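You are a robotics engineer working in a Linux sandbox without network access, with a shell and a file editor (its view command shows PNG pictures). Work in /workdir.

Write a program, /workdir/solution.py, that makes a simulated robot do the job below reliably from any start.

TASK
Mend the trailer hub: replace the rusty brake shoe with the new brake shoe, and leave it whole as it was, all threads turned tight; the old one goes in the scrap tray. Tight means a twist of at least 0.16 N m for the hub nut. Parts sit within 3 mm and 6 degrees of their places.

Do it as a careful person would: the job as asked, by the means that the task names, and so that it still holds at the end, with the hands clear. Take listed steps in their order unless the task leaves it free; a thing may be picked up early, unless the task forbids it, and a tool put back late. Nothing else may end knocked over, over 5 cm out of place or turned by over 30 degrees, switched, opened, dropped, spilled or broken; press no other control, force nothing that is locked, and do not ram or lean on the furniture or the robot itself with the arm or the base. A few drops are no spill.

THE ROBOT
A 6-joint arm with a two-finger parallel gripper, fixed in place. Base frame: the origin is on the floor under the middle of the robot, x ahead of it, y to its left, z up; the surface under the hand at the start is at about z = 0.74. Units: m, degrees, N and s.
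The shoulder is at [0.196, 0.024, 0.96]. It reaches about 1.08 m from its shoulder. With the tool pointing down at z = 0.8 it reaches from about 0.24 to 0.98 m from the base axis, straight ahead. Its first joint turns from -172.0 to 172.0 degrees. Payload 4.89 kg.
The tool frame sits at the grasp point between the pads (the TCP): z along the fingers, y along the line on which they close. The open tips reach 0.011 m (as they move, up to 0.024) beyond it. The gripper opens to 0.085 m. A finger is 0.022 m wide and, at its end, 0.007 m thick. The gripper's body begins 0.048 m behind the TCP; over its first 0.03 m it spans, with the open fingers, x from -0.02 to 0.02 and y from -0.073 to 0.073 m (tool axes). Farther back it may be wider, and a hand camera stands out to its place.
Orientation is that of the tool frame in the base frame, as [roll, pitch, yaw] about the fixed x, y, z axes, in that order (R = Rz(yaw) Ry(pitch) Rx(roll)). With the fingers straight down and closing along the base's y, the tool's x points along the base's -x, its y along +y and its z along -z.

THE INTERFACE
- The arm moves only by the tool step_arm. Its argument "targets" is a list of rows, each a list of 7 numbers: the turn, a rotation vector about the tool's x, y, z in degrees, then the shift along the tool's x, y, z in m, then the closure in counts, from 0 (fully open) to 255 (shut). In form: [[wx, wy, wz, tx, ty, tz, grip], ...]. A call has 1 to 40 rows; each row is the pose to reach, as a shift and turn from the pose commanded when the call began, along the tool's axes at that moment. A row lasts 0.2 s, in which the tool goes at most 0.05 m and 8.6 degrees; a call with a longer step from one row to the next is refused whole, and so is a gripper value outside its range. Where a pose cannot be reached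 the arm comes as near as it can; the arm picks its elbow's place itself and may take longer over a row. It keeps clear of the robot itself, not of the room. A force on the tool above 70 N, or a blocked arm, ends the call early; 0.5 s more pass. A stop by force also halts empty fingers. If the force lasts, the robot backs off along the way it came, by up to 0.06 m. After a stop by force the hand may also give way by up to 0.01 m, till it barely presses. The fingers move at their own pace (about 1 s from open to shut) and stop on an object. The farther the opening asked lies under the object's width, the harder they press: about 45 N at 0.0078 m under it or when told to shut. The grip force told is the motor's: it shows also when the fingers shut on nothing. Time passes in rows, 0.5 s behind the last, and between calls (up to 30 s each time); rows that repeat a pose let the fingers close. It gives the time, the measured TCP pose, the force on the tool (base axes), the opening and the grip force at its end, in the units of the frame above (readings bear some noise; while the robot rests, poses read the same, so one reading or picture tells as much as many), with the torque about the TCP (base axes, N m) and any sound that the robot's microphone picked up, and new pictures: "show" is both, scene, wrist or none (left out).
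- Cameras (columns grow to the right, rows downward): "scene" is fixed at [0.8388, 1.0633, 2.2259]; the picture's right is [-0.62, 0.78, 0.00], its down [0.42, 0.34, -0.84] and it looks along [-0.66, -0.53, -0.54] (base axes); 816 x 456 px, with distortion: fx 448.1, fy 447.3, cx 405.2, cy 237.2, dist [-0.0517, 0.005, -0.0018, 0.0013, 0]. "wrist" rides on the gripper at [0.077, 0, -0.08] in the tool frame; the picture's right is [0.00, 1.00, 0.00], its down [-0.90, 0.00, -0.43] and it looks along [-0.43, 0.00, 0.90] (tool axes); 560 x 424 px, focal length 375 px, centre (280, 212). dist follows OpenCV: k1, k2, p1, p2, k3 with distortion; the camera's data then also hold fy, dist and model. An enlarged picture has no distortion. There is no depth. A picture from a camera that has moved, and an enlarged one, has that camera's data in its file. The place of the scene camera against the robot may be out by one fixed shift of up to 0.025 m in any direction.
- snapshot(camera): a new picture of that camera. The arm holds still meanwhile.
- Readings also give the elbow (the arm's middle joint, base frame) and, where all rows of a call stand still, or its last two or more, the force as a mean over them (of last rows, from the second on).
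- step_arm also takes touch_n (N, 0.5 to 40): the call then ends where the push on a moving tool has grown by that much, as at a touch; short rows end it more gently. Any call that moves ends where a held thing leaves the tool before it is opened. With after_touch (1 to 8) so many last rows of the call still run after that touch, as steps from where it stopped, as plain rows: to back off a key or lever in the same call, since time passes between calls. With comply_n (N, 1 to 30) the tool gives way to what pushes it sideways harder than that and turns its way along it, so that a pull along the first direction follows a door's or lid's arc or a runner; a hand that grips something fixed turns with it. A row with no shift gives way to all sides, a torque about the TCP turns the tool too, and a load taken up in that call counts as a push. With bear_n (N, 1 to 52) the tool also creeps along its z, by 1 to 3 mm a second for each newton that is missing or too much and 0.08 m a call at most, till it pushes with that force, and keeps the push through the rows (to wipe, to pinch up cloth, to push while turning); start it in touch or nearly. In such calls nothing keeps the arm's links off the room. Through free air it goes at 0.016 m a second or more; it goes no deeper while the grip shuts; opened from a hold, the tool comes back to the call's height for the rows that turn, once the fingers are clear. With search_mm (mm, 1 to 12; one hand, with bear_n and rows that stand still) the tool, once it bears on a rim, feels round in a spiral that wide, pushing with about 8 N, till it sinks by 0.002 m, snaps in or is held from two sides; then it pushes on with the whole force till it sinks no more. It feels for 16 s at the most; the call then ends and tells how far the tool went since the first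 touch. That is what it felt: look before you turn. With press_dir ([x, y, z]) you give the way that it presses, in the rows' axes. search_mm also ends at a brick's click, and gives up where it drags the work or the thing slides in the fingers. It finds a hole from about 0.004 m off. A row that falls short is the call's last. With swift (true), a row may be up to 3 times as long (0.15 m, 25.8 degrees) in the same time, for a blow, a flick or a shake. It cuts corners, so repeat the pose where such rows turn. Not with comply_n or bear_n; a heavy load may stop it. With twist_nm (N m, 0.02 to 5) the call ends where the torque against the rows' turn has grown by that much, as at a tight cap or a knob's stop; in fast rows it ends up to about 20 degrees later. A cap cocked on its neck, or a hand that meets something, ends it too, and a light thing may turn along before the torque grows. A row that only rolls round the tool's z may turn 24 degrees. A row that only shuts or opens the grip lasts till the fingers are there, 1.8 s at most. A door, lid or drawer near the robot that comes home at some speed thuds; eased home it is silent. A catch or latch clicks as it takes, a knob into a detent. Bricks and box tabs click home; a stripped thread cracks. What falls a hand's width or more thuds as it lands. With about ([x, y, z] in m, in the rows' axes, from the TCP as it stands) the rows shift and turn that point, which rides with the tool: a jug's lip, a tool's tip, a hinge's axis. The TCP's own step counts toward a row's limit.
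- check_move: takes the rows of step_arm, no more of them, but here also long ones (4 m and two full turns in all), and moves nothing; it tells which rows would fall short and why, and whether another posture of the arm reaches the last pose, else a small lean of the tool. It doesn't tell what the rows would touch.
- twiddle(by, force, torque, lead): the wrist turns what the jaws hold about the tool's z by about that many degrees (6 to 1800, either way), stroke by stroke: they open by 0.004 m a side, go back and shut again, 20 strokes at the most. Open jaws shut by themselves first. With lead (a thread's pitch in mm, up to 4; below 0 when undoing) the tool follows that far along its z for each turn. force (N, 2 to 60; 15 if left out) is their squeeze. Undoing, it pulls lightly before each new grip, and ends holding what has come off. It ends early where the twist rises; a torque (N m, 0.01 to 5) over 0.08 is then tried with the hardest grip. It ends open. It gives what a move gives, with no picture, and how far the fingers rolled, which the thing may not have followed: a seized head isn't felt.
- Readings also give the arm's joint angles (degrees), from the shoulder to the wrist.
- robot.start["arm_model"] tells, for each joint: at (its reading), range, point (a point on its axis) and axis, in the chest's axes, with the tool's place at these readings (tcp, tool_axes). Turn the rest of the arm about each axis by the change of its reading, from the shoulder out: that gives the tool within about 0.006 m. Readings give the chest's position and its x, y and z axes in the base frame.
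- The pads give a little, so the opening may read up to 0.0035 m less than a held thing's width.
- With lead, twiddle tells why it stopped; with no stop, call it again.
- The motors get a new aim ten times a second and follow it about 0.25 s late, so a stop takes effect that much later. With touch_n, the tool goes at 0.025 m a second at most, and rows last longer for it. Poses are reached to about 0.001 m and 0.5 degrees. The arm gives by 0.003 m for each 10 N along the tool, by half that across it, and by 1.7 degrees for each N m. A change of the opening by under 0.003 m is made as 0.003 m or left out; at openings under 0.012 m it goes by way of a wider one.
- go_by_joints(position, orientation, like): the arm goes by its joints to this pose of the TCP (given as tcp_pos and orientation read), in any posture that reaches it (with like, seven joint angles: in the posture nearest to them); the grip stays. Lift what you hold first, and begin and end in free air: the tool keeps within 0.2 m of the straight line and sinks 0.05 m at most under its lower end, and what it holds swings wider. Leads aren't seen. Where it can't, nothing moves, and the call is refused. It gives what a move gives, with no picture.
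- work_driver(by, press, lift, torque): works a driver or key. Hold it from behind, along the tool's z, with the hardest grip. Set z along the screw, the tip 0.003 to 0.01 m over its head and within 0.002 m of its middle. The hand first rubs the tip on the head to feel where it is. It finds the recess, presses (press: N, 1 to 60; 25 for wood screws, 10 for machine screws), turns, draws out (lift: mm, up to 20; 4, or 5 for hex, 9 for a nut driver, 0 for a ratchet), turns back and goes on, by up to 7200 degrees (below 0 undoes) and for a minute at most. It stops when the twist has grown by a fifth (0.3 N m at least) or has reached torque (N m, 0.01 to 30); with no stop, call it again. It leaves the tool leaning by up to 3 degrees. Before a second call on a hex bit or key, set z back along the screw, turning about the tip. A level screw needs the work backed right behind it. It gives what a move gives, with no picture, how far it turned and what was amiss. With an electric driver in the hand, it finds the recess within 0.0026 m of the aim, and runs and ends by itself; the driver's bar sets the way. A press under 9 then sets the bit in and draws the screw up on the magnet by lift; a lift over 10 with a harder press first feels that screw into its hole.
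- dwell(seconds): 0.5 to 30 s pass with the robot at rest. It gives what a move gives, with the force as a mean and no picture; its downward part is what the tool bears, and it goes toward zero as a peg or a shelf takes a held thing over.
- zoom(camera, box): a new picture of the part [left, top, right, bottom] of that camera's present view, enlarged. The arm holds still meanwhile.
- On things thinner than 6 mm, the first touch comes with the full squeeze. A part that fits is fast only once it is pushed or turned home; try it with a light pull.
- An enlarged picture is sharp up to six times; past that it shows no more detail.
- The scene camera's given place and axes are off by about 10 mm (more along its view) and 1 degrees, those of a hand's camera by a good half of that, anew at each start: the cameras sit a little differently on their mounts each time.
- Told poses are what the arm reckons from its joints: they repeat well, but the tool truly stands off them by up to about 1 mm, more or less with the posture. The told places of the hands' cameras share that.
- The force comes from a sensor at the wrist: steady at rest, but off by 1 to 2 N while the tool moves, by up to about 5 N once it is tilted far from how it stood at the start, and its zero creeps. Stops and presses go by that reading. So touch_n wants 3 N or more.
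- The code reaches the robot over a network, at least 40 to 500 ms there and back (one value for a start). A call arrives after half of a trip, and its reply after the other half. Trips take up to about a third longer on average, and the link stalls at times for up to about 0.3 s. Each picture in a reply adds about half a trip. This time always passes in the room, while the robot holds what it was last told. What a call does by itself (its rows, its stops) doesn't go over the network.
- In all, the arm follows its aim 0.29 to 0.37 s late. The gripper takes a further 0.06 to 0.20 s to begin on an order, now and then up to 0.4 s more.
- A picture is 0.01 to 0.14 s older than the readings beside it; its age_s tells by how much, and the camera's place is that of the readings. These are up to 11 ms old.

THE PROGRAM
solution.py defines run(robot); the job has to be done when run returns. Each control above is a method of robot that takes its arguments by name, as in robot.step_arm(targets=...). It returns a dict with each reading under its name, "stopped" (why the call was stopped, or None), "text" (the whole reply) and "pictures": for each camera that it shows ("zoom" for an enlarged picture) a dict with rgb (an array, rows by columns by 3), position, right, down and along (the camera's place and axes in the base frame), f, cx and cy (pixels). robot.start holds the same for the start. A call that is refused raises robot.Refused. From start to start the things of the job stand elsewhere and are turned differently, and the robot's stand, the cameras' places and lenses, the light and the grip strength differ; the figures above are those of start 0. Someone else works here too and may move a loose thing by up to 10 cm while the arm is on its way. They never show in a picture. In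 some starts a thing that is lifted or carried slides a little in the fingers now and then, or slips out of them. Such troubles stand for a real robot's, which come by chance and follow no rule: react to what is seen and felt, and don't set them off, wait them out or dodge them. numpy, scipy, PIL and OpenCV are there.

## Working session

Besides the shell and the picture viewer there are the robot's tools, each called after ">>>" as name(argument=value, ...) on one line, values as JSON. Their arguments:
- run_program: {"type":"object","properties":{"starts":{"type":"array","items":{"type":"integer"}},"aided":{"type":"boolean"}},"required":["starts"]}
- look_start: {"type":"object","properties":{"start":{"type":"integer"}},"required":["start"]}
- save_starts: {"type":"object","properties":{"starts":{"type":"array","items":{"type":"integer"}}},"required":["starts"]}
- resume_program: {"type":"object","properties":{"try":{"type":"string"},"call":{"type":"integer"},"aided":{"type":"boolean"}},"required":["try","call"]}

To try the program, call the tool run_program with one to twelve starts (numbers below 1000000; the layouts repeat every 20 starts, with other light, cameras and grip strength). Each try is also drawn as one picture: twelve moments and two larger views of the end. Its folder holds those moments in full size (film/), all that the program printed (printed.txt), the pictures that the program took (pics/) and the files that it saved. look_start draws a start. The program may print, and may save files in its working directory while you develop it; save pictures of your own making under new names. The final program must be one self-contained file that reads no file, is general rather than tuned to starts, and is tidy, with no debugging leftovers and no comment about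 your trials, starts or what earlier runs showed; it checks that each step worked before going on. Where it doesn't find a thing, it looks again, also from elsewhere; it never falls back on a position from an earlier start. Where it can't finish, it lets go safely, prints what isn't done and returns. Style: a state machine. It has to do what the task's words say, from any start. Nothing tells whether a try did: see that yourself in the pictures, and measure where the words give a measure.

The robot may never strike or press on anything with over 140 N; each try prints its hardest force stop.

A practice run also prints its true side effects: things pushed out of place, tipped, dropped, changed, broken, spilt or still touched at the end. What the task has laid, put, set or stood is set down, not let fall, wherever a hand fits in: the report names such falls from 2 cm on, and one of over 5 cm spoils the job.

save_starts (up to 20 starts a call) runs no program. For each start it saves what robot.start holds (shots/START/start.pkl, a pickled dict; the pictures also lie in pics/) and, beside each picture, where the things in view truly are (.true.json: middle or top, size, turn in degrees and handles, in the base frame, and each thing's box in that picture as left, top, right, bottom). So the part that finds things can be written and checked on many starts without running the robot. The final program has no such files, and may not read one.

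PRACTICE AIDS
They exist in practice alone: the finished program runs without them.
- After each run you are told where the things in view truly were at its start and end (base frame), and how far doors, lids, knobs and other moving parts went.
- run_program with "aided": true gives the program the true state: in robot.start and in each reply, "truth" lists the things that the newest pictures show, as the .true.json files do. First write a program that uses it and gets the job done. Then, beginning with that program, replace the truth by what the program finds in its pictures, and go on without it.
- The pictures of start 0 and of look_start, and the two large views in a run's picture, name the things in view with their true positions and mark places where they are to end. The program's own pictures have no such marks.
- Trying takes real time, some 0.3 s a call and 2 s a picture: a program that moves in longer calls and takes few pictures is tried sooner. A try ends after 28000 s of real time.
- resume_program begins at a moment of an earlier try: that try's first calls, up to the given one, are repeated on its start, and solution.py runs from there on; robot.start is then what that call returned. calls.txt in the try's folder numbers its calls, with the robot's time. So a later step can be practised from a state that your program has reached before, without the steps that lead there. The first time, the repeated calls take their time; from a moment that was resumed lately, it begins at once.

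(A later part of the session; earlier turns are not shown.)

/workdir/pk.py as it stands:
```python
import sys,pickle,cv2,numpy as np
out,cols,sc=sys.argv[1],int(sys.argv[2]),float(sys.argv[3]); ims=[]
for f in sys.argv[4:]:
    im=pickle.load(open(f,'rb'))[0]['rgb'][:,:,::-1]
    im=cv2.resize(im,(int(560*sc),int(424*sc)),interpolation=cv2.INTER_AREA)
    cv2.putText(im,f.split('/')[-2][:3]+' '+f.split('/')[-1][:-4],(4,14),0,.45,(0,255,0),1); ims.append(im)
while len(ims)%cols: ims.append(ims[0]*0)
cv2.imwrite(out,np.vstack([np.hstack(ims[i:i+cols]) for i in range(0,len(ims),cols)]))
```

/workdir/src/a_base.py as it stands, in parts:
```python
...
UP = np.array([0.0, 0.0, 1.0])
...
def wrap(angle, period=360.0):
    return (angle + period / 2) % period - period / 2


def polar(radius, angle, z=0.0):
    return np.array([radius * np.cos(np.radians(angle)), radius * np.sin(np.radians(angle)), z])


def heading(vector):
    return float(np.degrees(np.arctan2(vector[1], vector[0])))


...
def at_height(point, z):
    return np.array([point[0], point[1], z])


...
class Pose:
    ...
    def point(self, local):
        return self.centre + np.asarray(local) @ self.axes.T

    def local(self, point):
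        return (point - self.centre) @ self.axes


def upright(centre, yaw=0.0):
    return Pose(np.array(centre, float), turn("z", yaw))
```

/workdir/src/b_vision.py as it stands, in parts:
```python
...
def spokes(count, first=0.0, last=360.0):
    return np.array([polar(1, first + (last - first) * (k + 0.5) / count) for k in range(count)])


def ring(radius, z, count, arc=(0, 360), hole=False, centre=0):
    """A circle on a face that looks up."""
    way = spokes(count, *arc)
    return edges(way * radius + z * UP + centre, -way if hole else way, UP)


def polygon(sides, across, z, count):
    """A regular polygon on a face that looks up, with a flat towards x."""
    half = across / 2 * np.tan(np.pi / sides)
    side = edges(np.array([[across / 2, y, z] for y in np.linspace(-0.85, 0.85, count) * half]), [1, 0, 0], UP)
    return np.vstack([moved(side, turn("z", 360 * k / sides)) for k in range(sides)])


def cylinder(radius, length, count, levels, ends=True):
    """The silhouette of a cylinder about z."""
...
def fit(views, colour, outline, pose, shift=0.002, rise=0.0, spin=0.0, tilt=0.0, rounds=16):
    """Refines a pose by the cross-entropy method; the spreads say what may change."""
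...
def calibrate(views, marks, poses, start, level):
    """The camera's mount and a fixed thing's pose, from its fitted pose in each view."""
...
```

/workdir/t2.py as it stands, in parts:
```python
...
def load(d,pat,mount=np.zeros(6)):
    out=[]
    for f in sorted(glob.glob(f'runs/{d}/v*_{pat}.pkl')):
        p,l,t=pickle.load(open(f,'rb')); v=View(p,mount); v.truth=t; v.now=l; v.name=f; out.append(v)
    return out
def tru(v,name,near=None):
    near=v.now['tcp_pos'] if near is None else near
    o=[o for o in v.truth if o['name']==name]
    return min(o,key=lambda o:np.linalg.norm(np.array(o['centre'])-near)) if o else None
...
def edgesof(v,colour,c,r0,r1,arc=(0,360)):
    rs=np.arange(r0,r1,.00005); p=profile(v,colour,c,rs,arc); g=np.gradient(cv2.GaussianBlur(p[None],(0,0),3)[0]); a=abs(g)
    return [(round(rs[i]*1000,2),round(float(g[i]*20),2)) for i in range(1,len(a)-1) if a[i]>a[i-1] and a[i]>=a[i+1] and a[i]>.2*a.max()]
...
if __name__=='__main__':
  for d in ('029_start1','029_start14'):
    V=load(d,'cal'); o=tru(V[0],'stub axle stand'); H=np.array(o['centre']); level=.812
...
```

View /workdir/m.png

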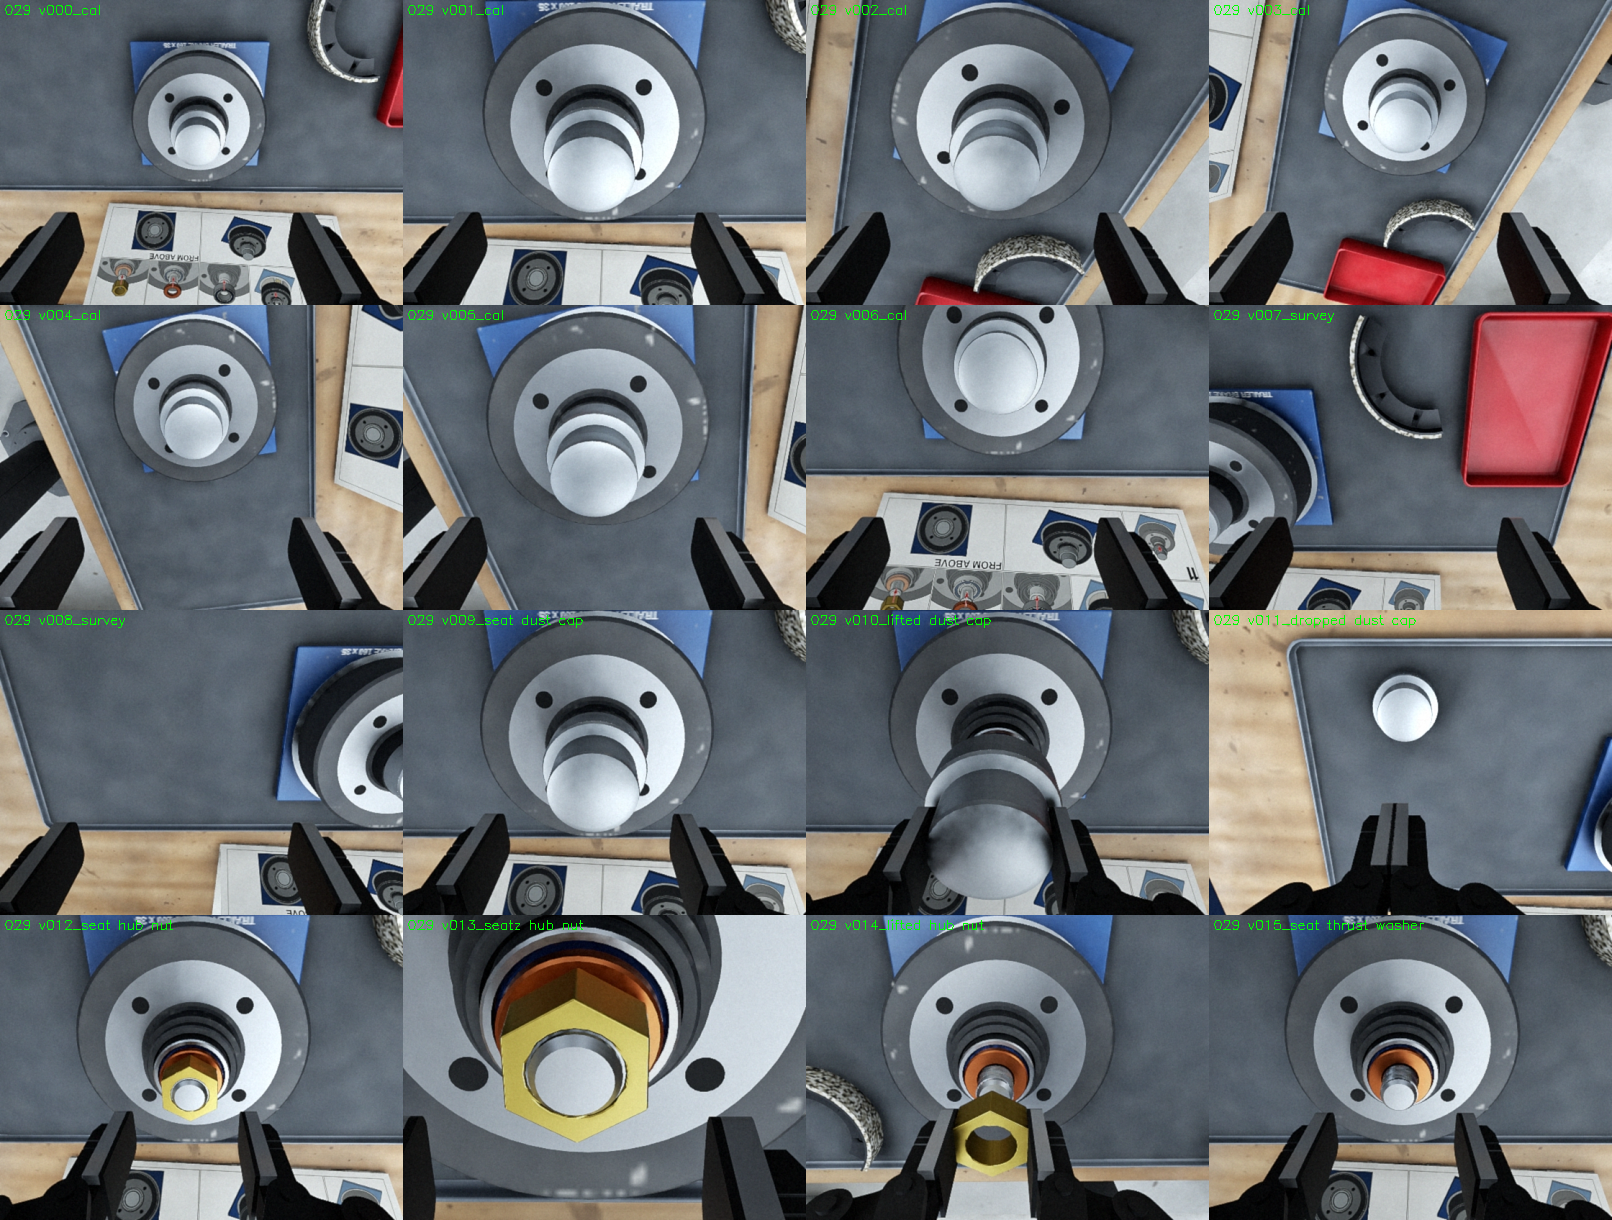

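View /workdir/m0.png

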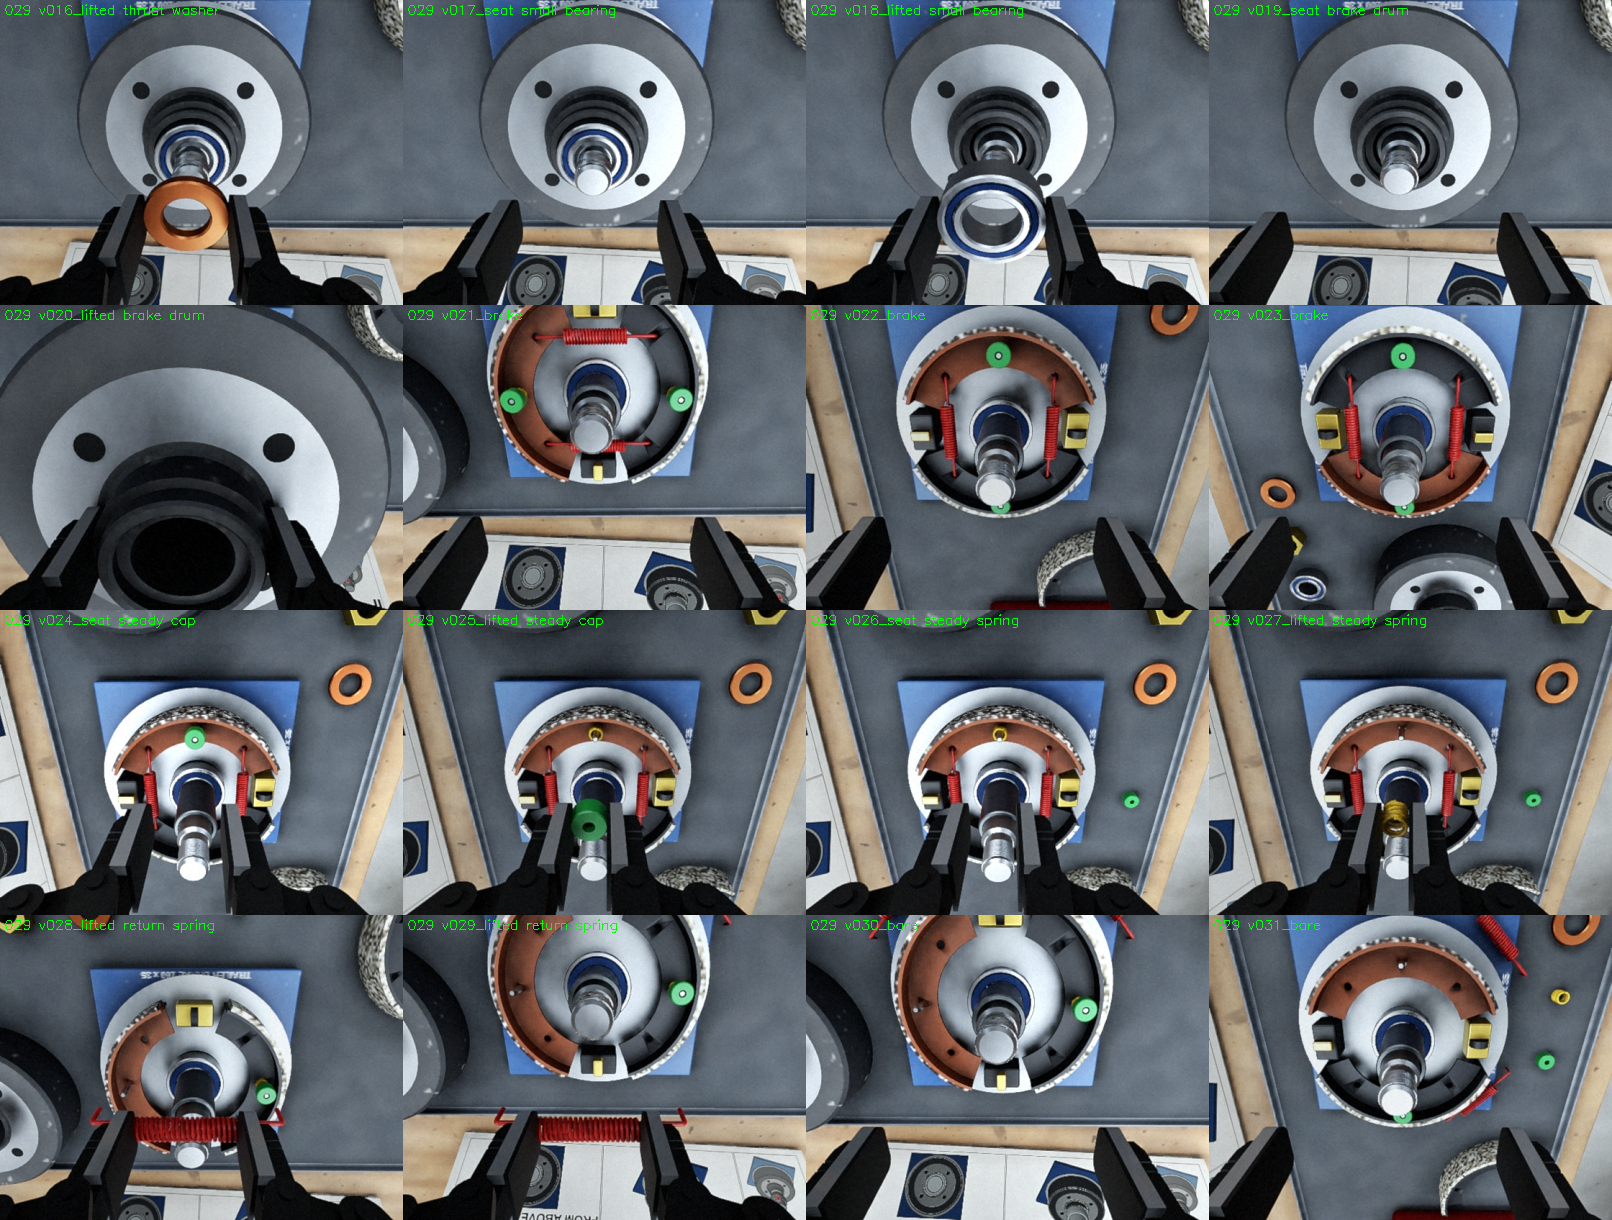

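```bash
cd /workdir && python pk.py m.png 4 0.72 runs/029_start1/v03[3-9]*.pkl runs/029_start1/v04[0-8]*.pkl && python pk.py m0.png 4 0.72 runs/029_start1/v05[1-9]*.pkl runs/029_start1/v06[0-6]*.pkl
```

```text
(no output)
```

View /workdir/m.png

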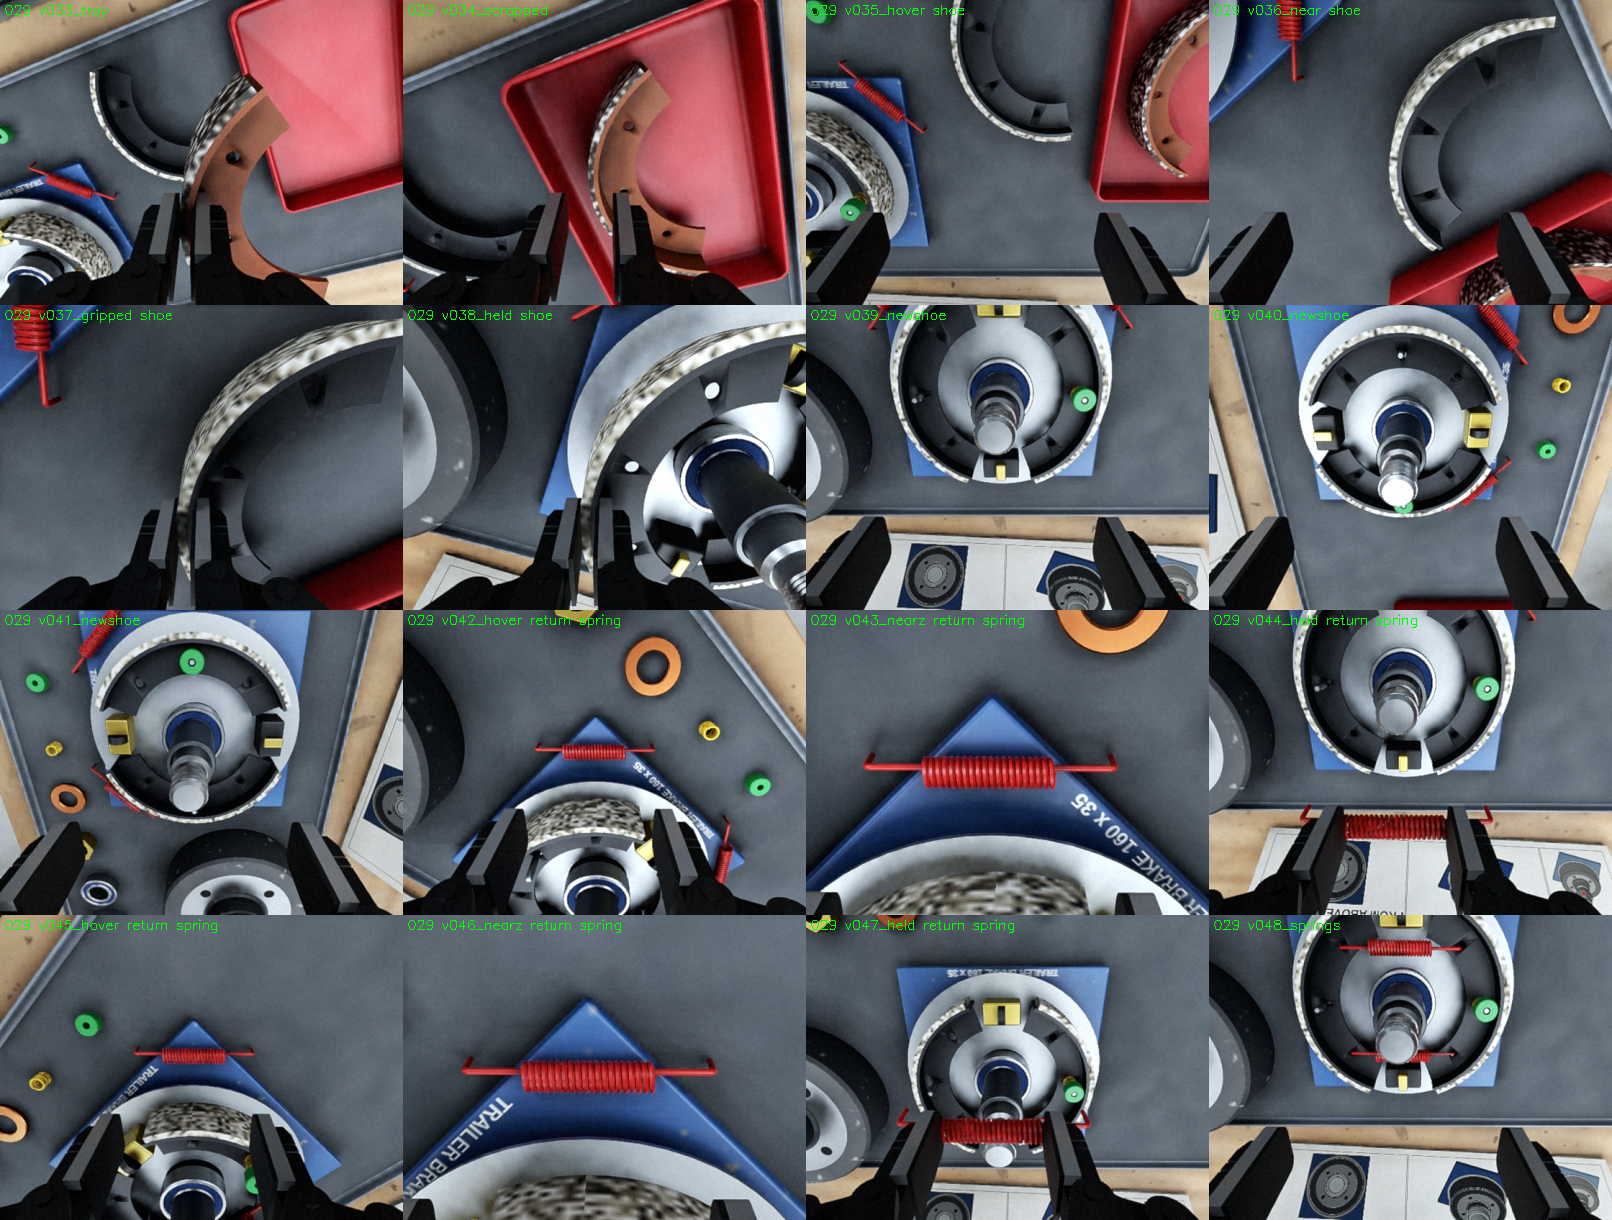

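View /workdir/m0.png

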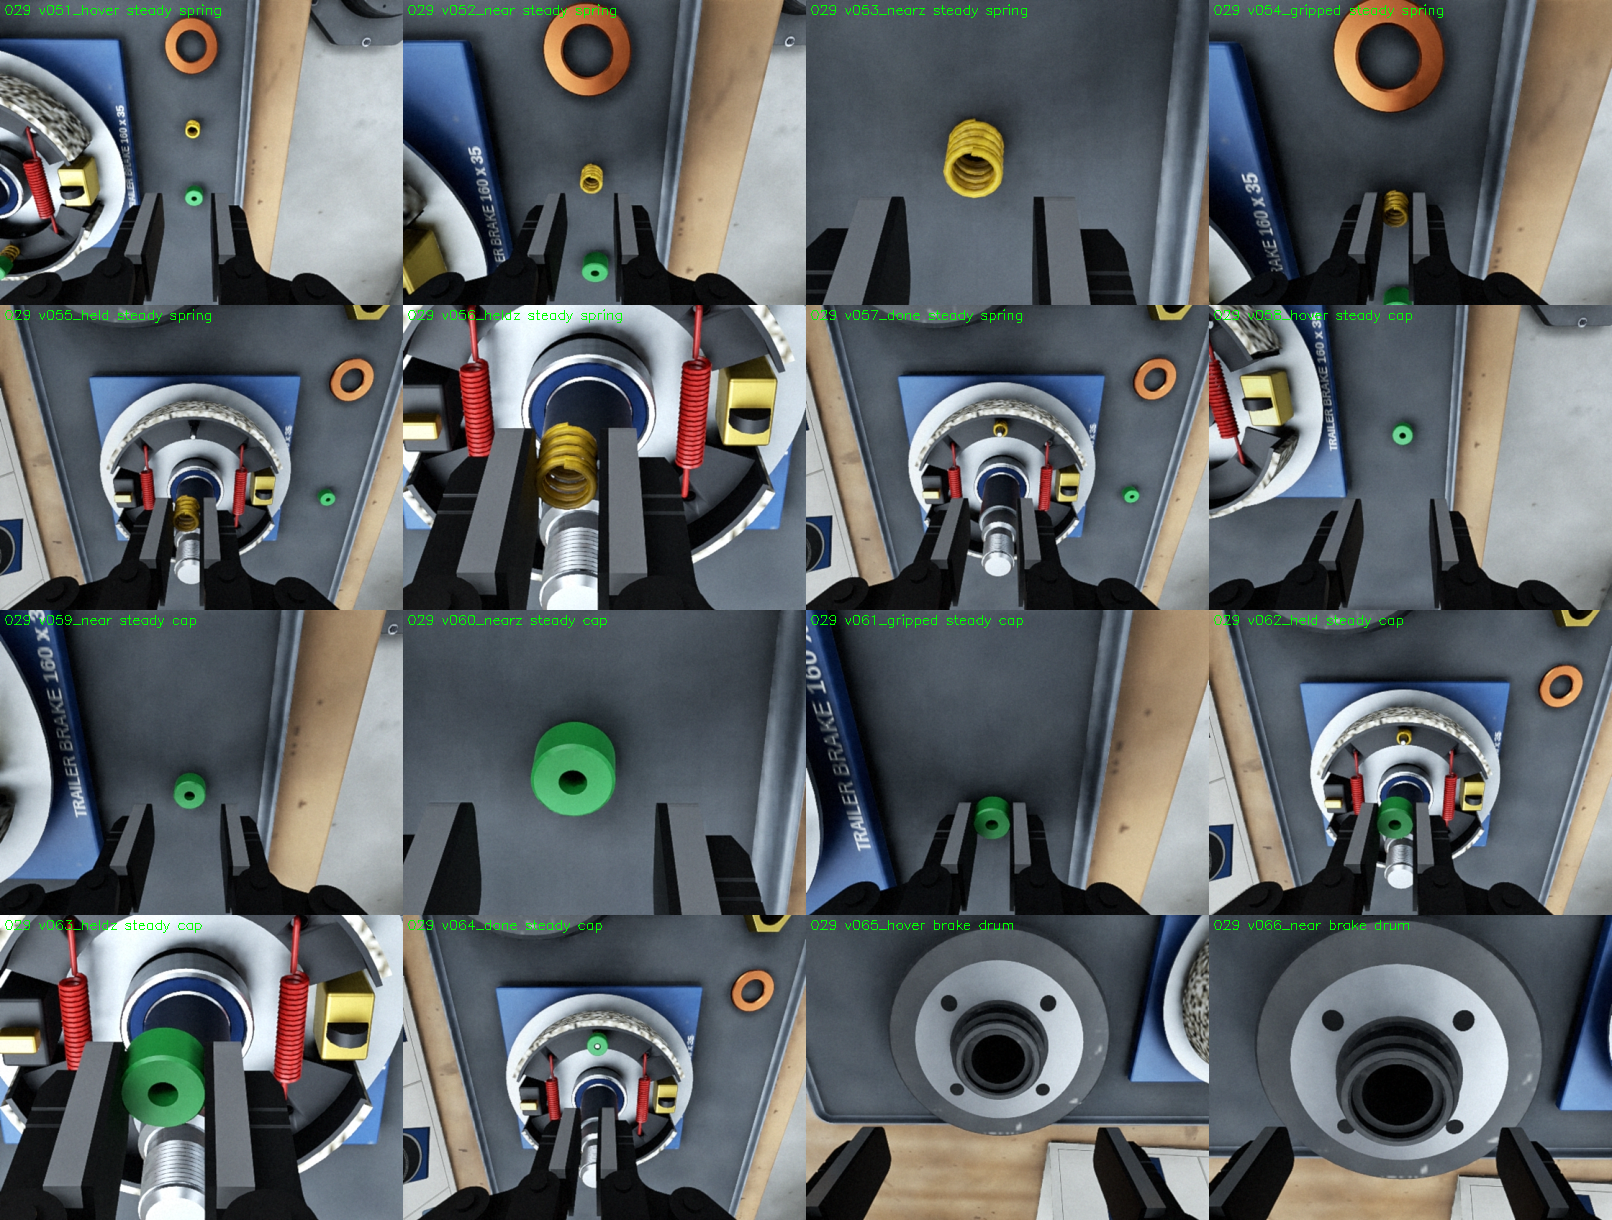

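```bash
cd /workdir && cat > t3.py <<'E'
from t2 import *
import json
for n in range(20):
    s=pickle.load(open(f'shots/{n}/start.pkl','rb'))
    T={}
    for f in glob.glob(f'shots/{n}/pics/*.true.json'):
        d=json.load(open(f)); d=d if isinstance(d,list) else d.get('things',d)
        for o in d: T[o['name']]=o
    o=T.get('stub axle stand',T.get('brake drum')); H=np.array(o['centre']); U=wrap(o['yaw']+180)
    hub=upright(H,U); p=np.array(s['tcp_pos']); R=Rotation.from_euler('xyz',s['orientation'],degrees=True).as_matrix()
    print(n,'tcp',hub.local(p)[:2].round(2),round(p[2],3),'yaw',round(wrap(heading(R[:,0])-U)),'torobot',round(wrap(heading(np.array([.06,0,0])-H)-U)),'drumyaw',T.get('brake drum',{}).get('yaw',0)-o['yaw'],'hub',H[:2], 'grip',s['grip_width'])
E
python t3.py; python - <<'E'
import pickle
p,l,t=pickle.load(open('/workdir/runs/029_start1/v021_brake.pkl','rb'))
for o in t: print(o)
print(l)
p,l,t=pickle.load(open('/workdir/runs/029_start1/v001_cal.pkl','rb'))
for o in t: print(o)
E
```

```text
0 tcp [0.02 0.14] 1.108 yaw -180 torobot 107 drumyaw -360.0 hub [ 0.27 -0.67] grip 0.0853
1 tcp [-0.02  0.19] 1.114 yaw 135 torobot 110 drumyaw 0.0 hub [ 0.665 -0.283] grip 0.0852
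2 tcp [0.08 0.41] 1.132 yaw 135 torobot 118 drumyaw 0.0 hub [ 0.735 -0.212] grip 0.0852
3 tcp [-0.35  0.13] 1.107 yaw 135 torobot 107 drumyaw 0.0 hub [ 0.736 -0.353] grip 0.0853
4 tcp [0.06 0.26] 1.076 yaw 135 torobot 114 drumyaw 0.0 hub [ 0.7   -0.247] grip 0.0853
5 tcp [-0.2   0.02] 1.074 yaw 135 torobot 107 drumyaw 0.0 hub [ 0.594 -0.283] grip 0.0853
6 tcp [-0.03  0.18] 1.127 yaw 135 torobot 118 drumyaw 0.0 hub [ 0.735 -0.212] grip 0.085
7 tcp [-0.36  0.26] 1.091 yaw 135 torobot 105 drumyaw 0.0 hub [ 0.665 -0.353] grip 0.0852
8 tcp [0.02 0.55] 1.178 yaw 135 torobot 114 drumyaw 0.0 hub [ 0.806 -0.283] grip 0.0851
9 tcp [-0.24  0.19] 1.109 yaw 135 torobot 112 drumyaw 0.0 hub [ 0.736 -0.283] grip 0.0851
10 tcp [-0.06  0.24] 1.148 yaw 135 torobot 111 drumyaw 0.0 hub [ 0.771 -0.318] grip 0.0852
11 tcp [0.22 0.34] 1.165 yaw 180 torobot 109 drumyaw 0.0 hub [ 0.27 -0.62] grip 0.0853
12 tcp [-0.26  0.2 ] 1.15 yaw 135 torobot 110 drumyaw 0.0 hub [ 0.665 -0.283] grip 0.0853
13 tcp [0.03 0.33] 1.102 yaw 135 torobot 103 drumyaw 0.0 hub [ 0.736 -0.424] grip 0.0852
14 tcp [0.23 0.44] 1.115 yaw 135 torobot 100 drumyaw 0.0 hub [ 0.665 -0.424] grip 0.0853
15 tcp [-0.06  0.39] 1.078 yaw 135 torobot 110 drumyaw 0.0 hub [ 0.806 -0.353] grip 0.0852
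16 tcp [-0.28  0.07] 1.128 yaw 90 torobot 107 drumyaw 0.0 hub [0.62 0.17] grip 0.0853
17 tcp [-0.11  0.35] 1.087 yaw -180 torobot 102 drumyaw 0.0 hub [ 0.22 -0.77] grip 0.0853
18 tcp [0.17 0.56] 1.155 yaw 135 torobot 107 drumyaw 0.0 hub [ 0.735 -0.354] grip 0.0853
19 tcp [-0.35  0.3 ] 1.098 yaw 135 torobot 107 drumyaw 0.0 hub [ 0.735 -0.354] grip 0.0851
{'name': 'brake shoe', 'centre': [0.699, -0.249, 0.791], 'size': [0.061, 0.148, 0.033], 'yaw': 45.0, 'tilt': 0, 'foot_top_z': [0.775, 0.808]}
{'name': 'steady spring', 'centre': [0.707, -0.24, 0.799], 'size': [0.013, 0.013, 0.013], 'yaw': -135.0, 'tilt': 0, 'foot_top_z': [0.793, 0.806]}
{'name': 'return spring', 'centre': [0.636, -0.253, 0.794], 'size': [0.089, 0.011, 0.021], 'yaw': -135.0, 'tilt': 0, 'foot_top_z': [0.783, 0.804]}
{'name': 'brake shoe', 'centre': [0.726, -0.084, 0.761], 'size': [0.061, 0.148, 0.033], 'yaw': -101.0, 'tilt': 0, 'foot_top_z': [0.745, 0.778]}
{'name': 'steady spring', 'centre': [0.622, -0.325, 0.799], 'size': [0.013, 0.013, 0.013], 'yaw': -135.0, 'tilt': 0, 'foot_top_z': [0.793, 0.806]}
{'name': 'return spring', 'centre': [0.694, -0.312, 0.794], 'size': [0.089, 0.011, 0.021], 'yaw': -135.0, 'tilt': 0, 'foot_top_z': [0.783, 0.804]}
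{'name': 'large bearing', 'centre': [0.664, -0.282, 0.79], 'size': [0.052, 0.052, 0.015], 'yaw': -135.0, 'tilt': 0, 'foot_top_z': [0.783, 0.798]}
{'name': 'spacer tube', 'centre': [0.664, -0.282, 0.823], 'size': [0.033, 0.033, 0.05], 'yaw': -135.0, 'tilt': 0, 'foot_top_z': [0.798, 0.848]}
{'name': 'brake drum', 'centre': [0.542, -0.471, 0.783], 'size': [0.172, 0.172, 0.077], 'yaw': -135.0, 'tilt': 0, 'foot_top_z': [0.745, 0.822]}
{'name': 'small bearing', 'centre': [0.411, -0.354, 0.752], 'size': [0.047, 0.047, 0.015], 'yaw': -135.0, 'tilt': 0, 'foot_top_z': [0.745, 0.76]}
{'name': 'thrust washer', 'centre': [0.499, -0.244, 0.748], 'size': [0.038, 0.038, 0.006], 'yaw': -135.0, 'tilt': 0, 'foot_top_z': [0.745, 0.751]}
{'name': 'steady cap', 'centre': [0.707, -0.24, 0.812], 'size': [0.016, 0.016, 0.01], 'yaw': -135.0, 'tilt': 0, 'foot_top_z': [0.807, 0.817]}
{'name': 'steady cap', 'centre': [0.622, -0.325, 0.812], 'size': [0.016, 0.016, 0.01], 'yaw': -135.0, 'tilt': 0, 'foot_top_z': [0.807, 0.817]}
{'name': 'hub nut', 'centre': [0.457, -0.293, 0.753], 'size': [0.03, 0.035, 0.016], 'yaw': 105.0, 'tilt': 0, 'foot_top_z': [0.745, 0.761]}
{'name': 'dust cap', 'centre': [0.355, -0.41, 0.769], 'size': [0.064, 0.064, 0.048], 'yaw': -141.0, 'tilt': 0, 'foot_top_z': [0.745, 0.792]}
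{'name': 'rusty brake shoe', 'centre': [0.631, -0.316, 0.791], 'size': [0.061, 0.148, 0.033], 'yaw': -135.0, 'tilt': 0, 'foot_top_z': [0.775, 0.808]}
{'stopped': None, 'text': "t: 291.2\ntcp_pos: [0.6861, -0.305, 0.9302]\norientation: [179.9, -0.3, 134.5]\nforce: [-0.6, -0.4, 0.9]\nwrist_torque: [0.08, -0.09, -0.01]\ngrip_width: 0.0848\ngripper_force: 0.1\njoint angles: [-37.1, 31.5, 0.0, 80.9, 112.1, 89.8, 8.3]\nelbow: [0.241, -0.129, 1.322]\njoints allow a turn about the tool's z of: [160.0, -180.0]\nchest position: [0.0001, -0.0001, 0.96]\nchest axes: [[1.0, 0.0, 0.0], [0.0, 1.0, 0.0], [0.0, 0.0, 1.0]]", 't': 291.2, 'tcp_pos': [0.6861, -0.305, 0.9302], 'orientation': [179.9, -0.3, 134.5], 'force': [-0.6, -0.4, 0.9], 'wrist_torque': [0.08, -0.09, -0.01], 'grip_width': 0.0848, 'gripper_force': 0.1, 'joint angles': [-37.1, 31.5, 0.0, 80.9, 112.1, 89.8, 8.3], 'elbow': [0.241, -0.129, 1.322], "joints allow a turn about the tool's z of": [160.0, -180.0], 'chest position': [0.0001, -0.0001, 0.96], 'chest axes': [[1.0, 0.0, 0.0], [0.0, 1.0, 0.0], [0.0, 0.0, 1.0]], 'truth': [{'name': 'brake shoe', 'centre': [0.726, -0.084, 0.761], 'size': [0.061, 0.148, 0.033], 'yaw': -101.0, 'tilt': 0, 'foot_top_z': [0.745, 0.778]}, {'name': 'brake drum', 'centre': [0.542, -0.471, 0.783], 'size': [0.172, 0.172, 0.077], 'yaw': -135.0, 'tilt': 0, 'foot_top_z': [0.745, 0.822]}, {'name': 'small bearing', 'centre': [0.411, -0.354, 0.752], 'size': [0.047, 0.047, 0.015], 'yaw': -135.0, 'tilt': 0, 'foot_top_z': [0.745, 0.76]}, {'name': 'thrust washer', 'centre': [0.499, -0.244, 0.748], 'size': [0.038, 0.038, 0.006], 'yaw': -135.0, 'tilt': 0, 'foot_top_z': [0.745, 0.751]}, {'name': 'hub nut', 'centre': [0.457, -0.293, 0.753], 'size': [0.03, 0.035, 0.016], 'yaw': 105.0, 'tilt': 0, 'foot_top_z': [0.745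, 0.761]}, {'name': 'dust cap', 'centre': [0.355, -0.41, 0.769], 'size': [0.064, 0.064, 0.048], 'yaw': -141.0, 'tilt': 0, 'foot_top_z': [0.745, 0.792]}, {'name': 'shoe scrap', 'top': [0.849, 0.007, 0.749], 'size': [0.124, 0.184], 'yaw': -135.0}, {'name': 'stub axle stand', 'centre': [0.665, -0.283, 0.816], 'size': [0.19, 0.19, 0.143], 'yaw': -135.0, 'tilt': 0, 'foot_top_z': [0.745, 0.888]}, {'name': 'brake pan', 'centre': [0.651, -0.268, 0.746], 'size': [0.84, 0.34, 0.013], 'yaw': -135.0, 'tilt': 0, 'foot_top_z': [0.74, 0.753]}, {'name': 'brake leaflet', 'centre': [0.896, -0.46, 0.873], 'size': [0.42, 0.193, 0.265], 'yaw': -139.0, 'tilt': 0, 'foot_top_z': [0.74, 1.005]}, {'name': 'scrap tray', 'centre': [0.849, 0.007, 0.76], 'size': [0.13, 0.19, 0.03], 'yaw': -135.0, 'tilt': 0, 'foot_top_z': [0.745, 0.775]}]}
{'name': 'brake shoe', 'centre': [0.726, -0.084, 0.761], 'size': [0.061, 0.148, 0.033], 'yaw': -101.0, 'tilt': 0, 'foot_top_z': [0.745, 0.778]}
{'name': 'brake drum', 'centre': [0.665, -0.283, 0.815], 'size': [0.172, 0.172, 0.077], 'yaw': -135.0, 'tilt': 0, 'foot_top_z': [0.777, 0.854]}
{'name': 'dust cap', 'centre': [0.665, -0.283, 0.87], 'size': [0.064, 0.064, 0.048], 'yaw': -135.0, 'tilt': 0, 'foot_top_z': [0.846, 0.893]}
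{'name': 'shoe scrap', 'top': [0.849, 0.007, 0.749], 'size': [0.124, 0.184], 'yaw': -135.0}
{'name': 'stub axle stand', 'centre': [0.665, -0.283, 0.816], 'size': [0.19, 0.19, 0.143], 'yaw': -135.0, 'tilt': 0, 'foot_top_z': [0.745, 0.888]}
{'name': 'brake pan', 'centre': [0.651, -0.268, 0.746], 'size': [0.84, 0.34, 0.013], 'yaw': -135.0, 'tilt': 0, 'foot_top_z': [0.74, 0.753]}
{'name': 'brake leaflet', 'centre': [0.896, -0.46, 0.873], 'size': [0.42, 0.193, 0.265], 'yaw': -139.0, 'tilt': 0, 'foot_top_z': [0.74, 1.005]}
{'name': 'scrap tray', 'centre': [0.849, 0.007, 0.76], 'size': [0.13, 0.19, 0.03], 'yaw': -135.0, 'tilt': 0, 'foot_top_z': [0.745, 0.775]}
```

```bash
cd /workdir && cat > t4.py <<'E'
from t2 import *
def drumo(R,r=.0045): return np.vstack([ring(R,0,48)]+[ring(r,0,10,hole=True,centre=polar(.05,45+90*k)) for k in range(4)])
M={}
for d in ('029_start1','029_start14'):
    V=load(d,'cal'); o=tru(V[0],'stub axle stand'); H=np.array(o['centre']); level=.828
    mount=np.zeros(6); marks=np.vstack([spokes(4)*.05,spokes(8)*.062]); hub=upright(at_height(H,level),o['yaw']); R=.0628
    for it in range(4):
        P=[fit([v],'light',drumo(R,.0053),hub,shift=.006 if it==0 else .001,rise=.008 if it==0 else .002,spin=1,rounds=24) for v in V]
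        mount,hub,err=calibrate(V,marks,P,mount,level)
    print([round(p.match,2) for p in P],(mount[:3]*1000).round(1),np.degrees(mount[3:]).round(2),((hub.centre-H)*1000).round(1),hub.yaw,err)
    print(' annulus',[edgesof(v,'light',hub.centre,.058,.07,(180+90*0,360)) for v in V[:3]],'hole',[edgesof(V[1],'light',hub.point(polar(.05,a)),.002,.008) for a in (-45,-135)])
    print(' per view',[((p.centre-hub.centre)*1000).round(1).tolist() for p in P])
    M[d]=(mount,hub)
    for name,col,out,ht in (('thrust washer','copper',lambda R:np.vstack([ring(R,.003,32),ring(.011,.003,24,hole=True)]),.006),('steady cap','green',lambda R:np.vstack([cylinder(.008,.01,24,2),ring(.0028,.005,8,hole=True)]),.01),('hub nut','gold',lambda R:np.vstack([polygon(6,.03,.008,6),ring(.01,.008,24,hole=True)]),.016)):
        W=load(d,'hover '+name,mount)[-1:]+load(d,'near '+name,mount)[-1:]; o=tru(W[-1],name)
        q=fit(W,col,out(.019),upright(o['centre'],o['yaw']),shift=.001,rise=.003,spin=3,rounds=30); print(name,((q.centre-o['centre'])*1000).round(1),'h',round(q.centre[2]-.745-ht/2,4),q.match)
        Z=load(d,'nearz '+name,mount)[-1]; print('   ',edgesof(Z,col,q.centre+UP*ht/2,.001,.025))
pickle.dump({d:(m,h.centre,h.yaw) for d,(m,h) in M.items()},open('mounts.pkl','wb'))
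E
python t4.py; python pk.py m.png 4 0.72 runs/029_start1/v07[3-7]*.pkl runs/029_start1/v08[1348]*.pkl runs/029_start1/v09[013-8]*.pkl
```

```text
[np.float64(1.0), np.float64(0.81), np.float64(0.81), np.float64(0.98), np.float64(0.97), np.float64(0.78), np.float64(0.84)] [6.7 0.3 7.8] [ 0.36 -0.29  0.03] [ 0.3 -0.2 12. ] -134.97021101761553 0.49532629524968663
 annulus [[(np.float64(63.25), -0.18)], [(np.float64(63.0), -0.31)], [(np.float64(62.95), -0.42)]] hole [[(np.float64(5.65), 0.34)], [(np.float64(5.65), 0.63)]]
 per view [[-0.9, 1.0, 2.7], [-0.1, 0.3, 0.5], [-0.1, 0.0, -0.1], [-0.2, -0.3, 1.0], [0.2, 0.1, 1.1], [-0.0, 0.2, 0.1], [0.5, -0.6, 0.1]]
thrust washer [ 1.6 -2.  -4.3] h -0.0043 1.0
    [(np.float64(10.65), 0.76), (np.float64(19.0), -0.83)]
steady cap [ 1.1  0.8 -3. ] h -0.003 1.0
    [(np.float64(1.95), 0.13), (np.float64(2.7), 0.26), (np.float64(8.05), -0.62)]
hub nut [ 0.4 -1.2 -2.2] h -0.0022 1.0
    [(np.float64(10.4), 0.76), (np.float64(15.25), -0.68), (np.float64(16.25), -0.27)]
[np.float64(1.0), np.float64(0.77), np.float64(0.78), np.float64(0.93), np.float64(0.98), np.float64(0.76), np.float64(0.86)] [-4.7 -6.2 11.5] [ 0.11  0.24 -0.3 ] [-0.8 -0.7 12. ] -134.89617015785484 0.43941116847722816
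 annulus [[(np.float64(63.6), -0.16)], [(np.float64(62.75), -0.22)], [(np.float64(62.9), -0.36)]] hole [[(np.float64(5.6), 0.27)], [(np.float64(5.5), 0.51)]]
 per view [[-0.9, 0.8, 2.1], [0.1, 0.0, 0.1], [-0.1, -0.0, -0.2], [-0.3, -0.2, 1.3], [0.2, 0.3, 1.4], [0.1, 0.3, 0.2], [0.4, -0.4, 0.4]]
thrust washer [-0.2 -1.2 -2.4] h -0.0024 0.8035714285714286
    [(np.float64(10.35), 0.63), (np.float64(17.3), 0.14), (np.float64(17.85), -0.18), (np.float64(18.8), -0.62)]
steady cap [ 0.3  1.  -2.6] h -0.0026 1.0
    [(np.float64(2.65), 0.23), (np.float64(8.05), -0.62)]
hub nut [-0.5 -0.6 -1.1] h -0.0011 1.0
    [(np.float64(10.2), 0.56), (np.float64(14.6), -0.35), (np.float64(16.1), -0.29)]
```

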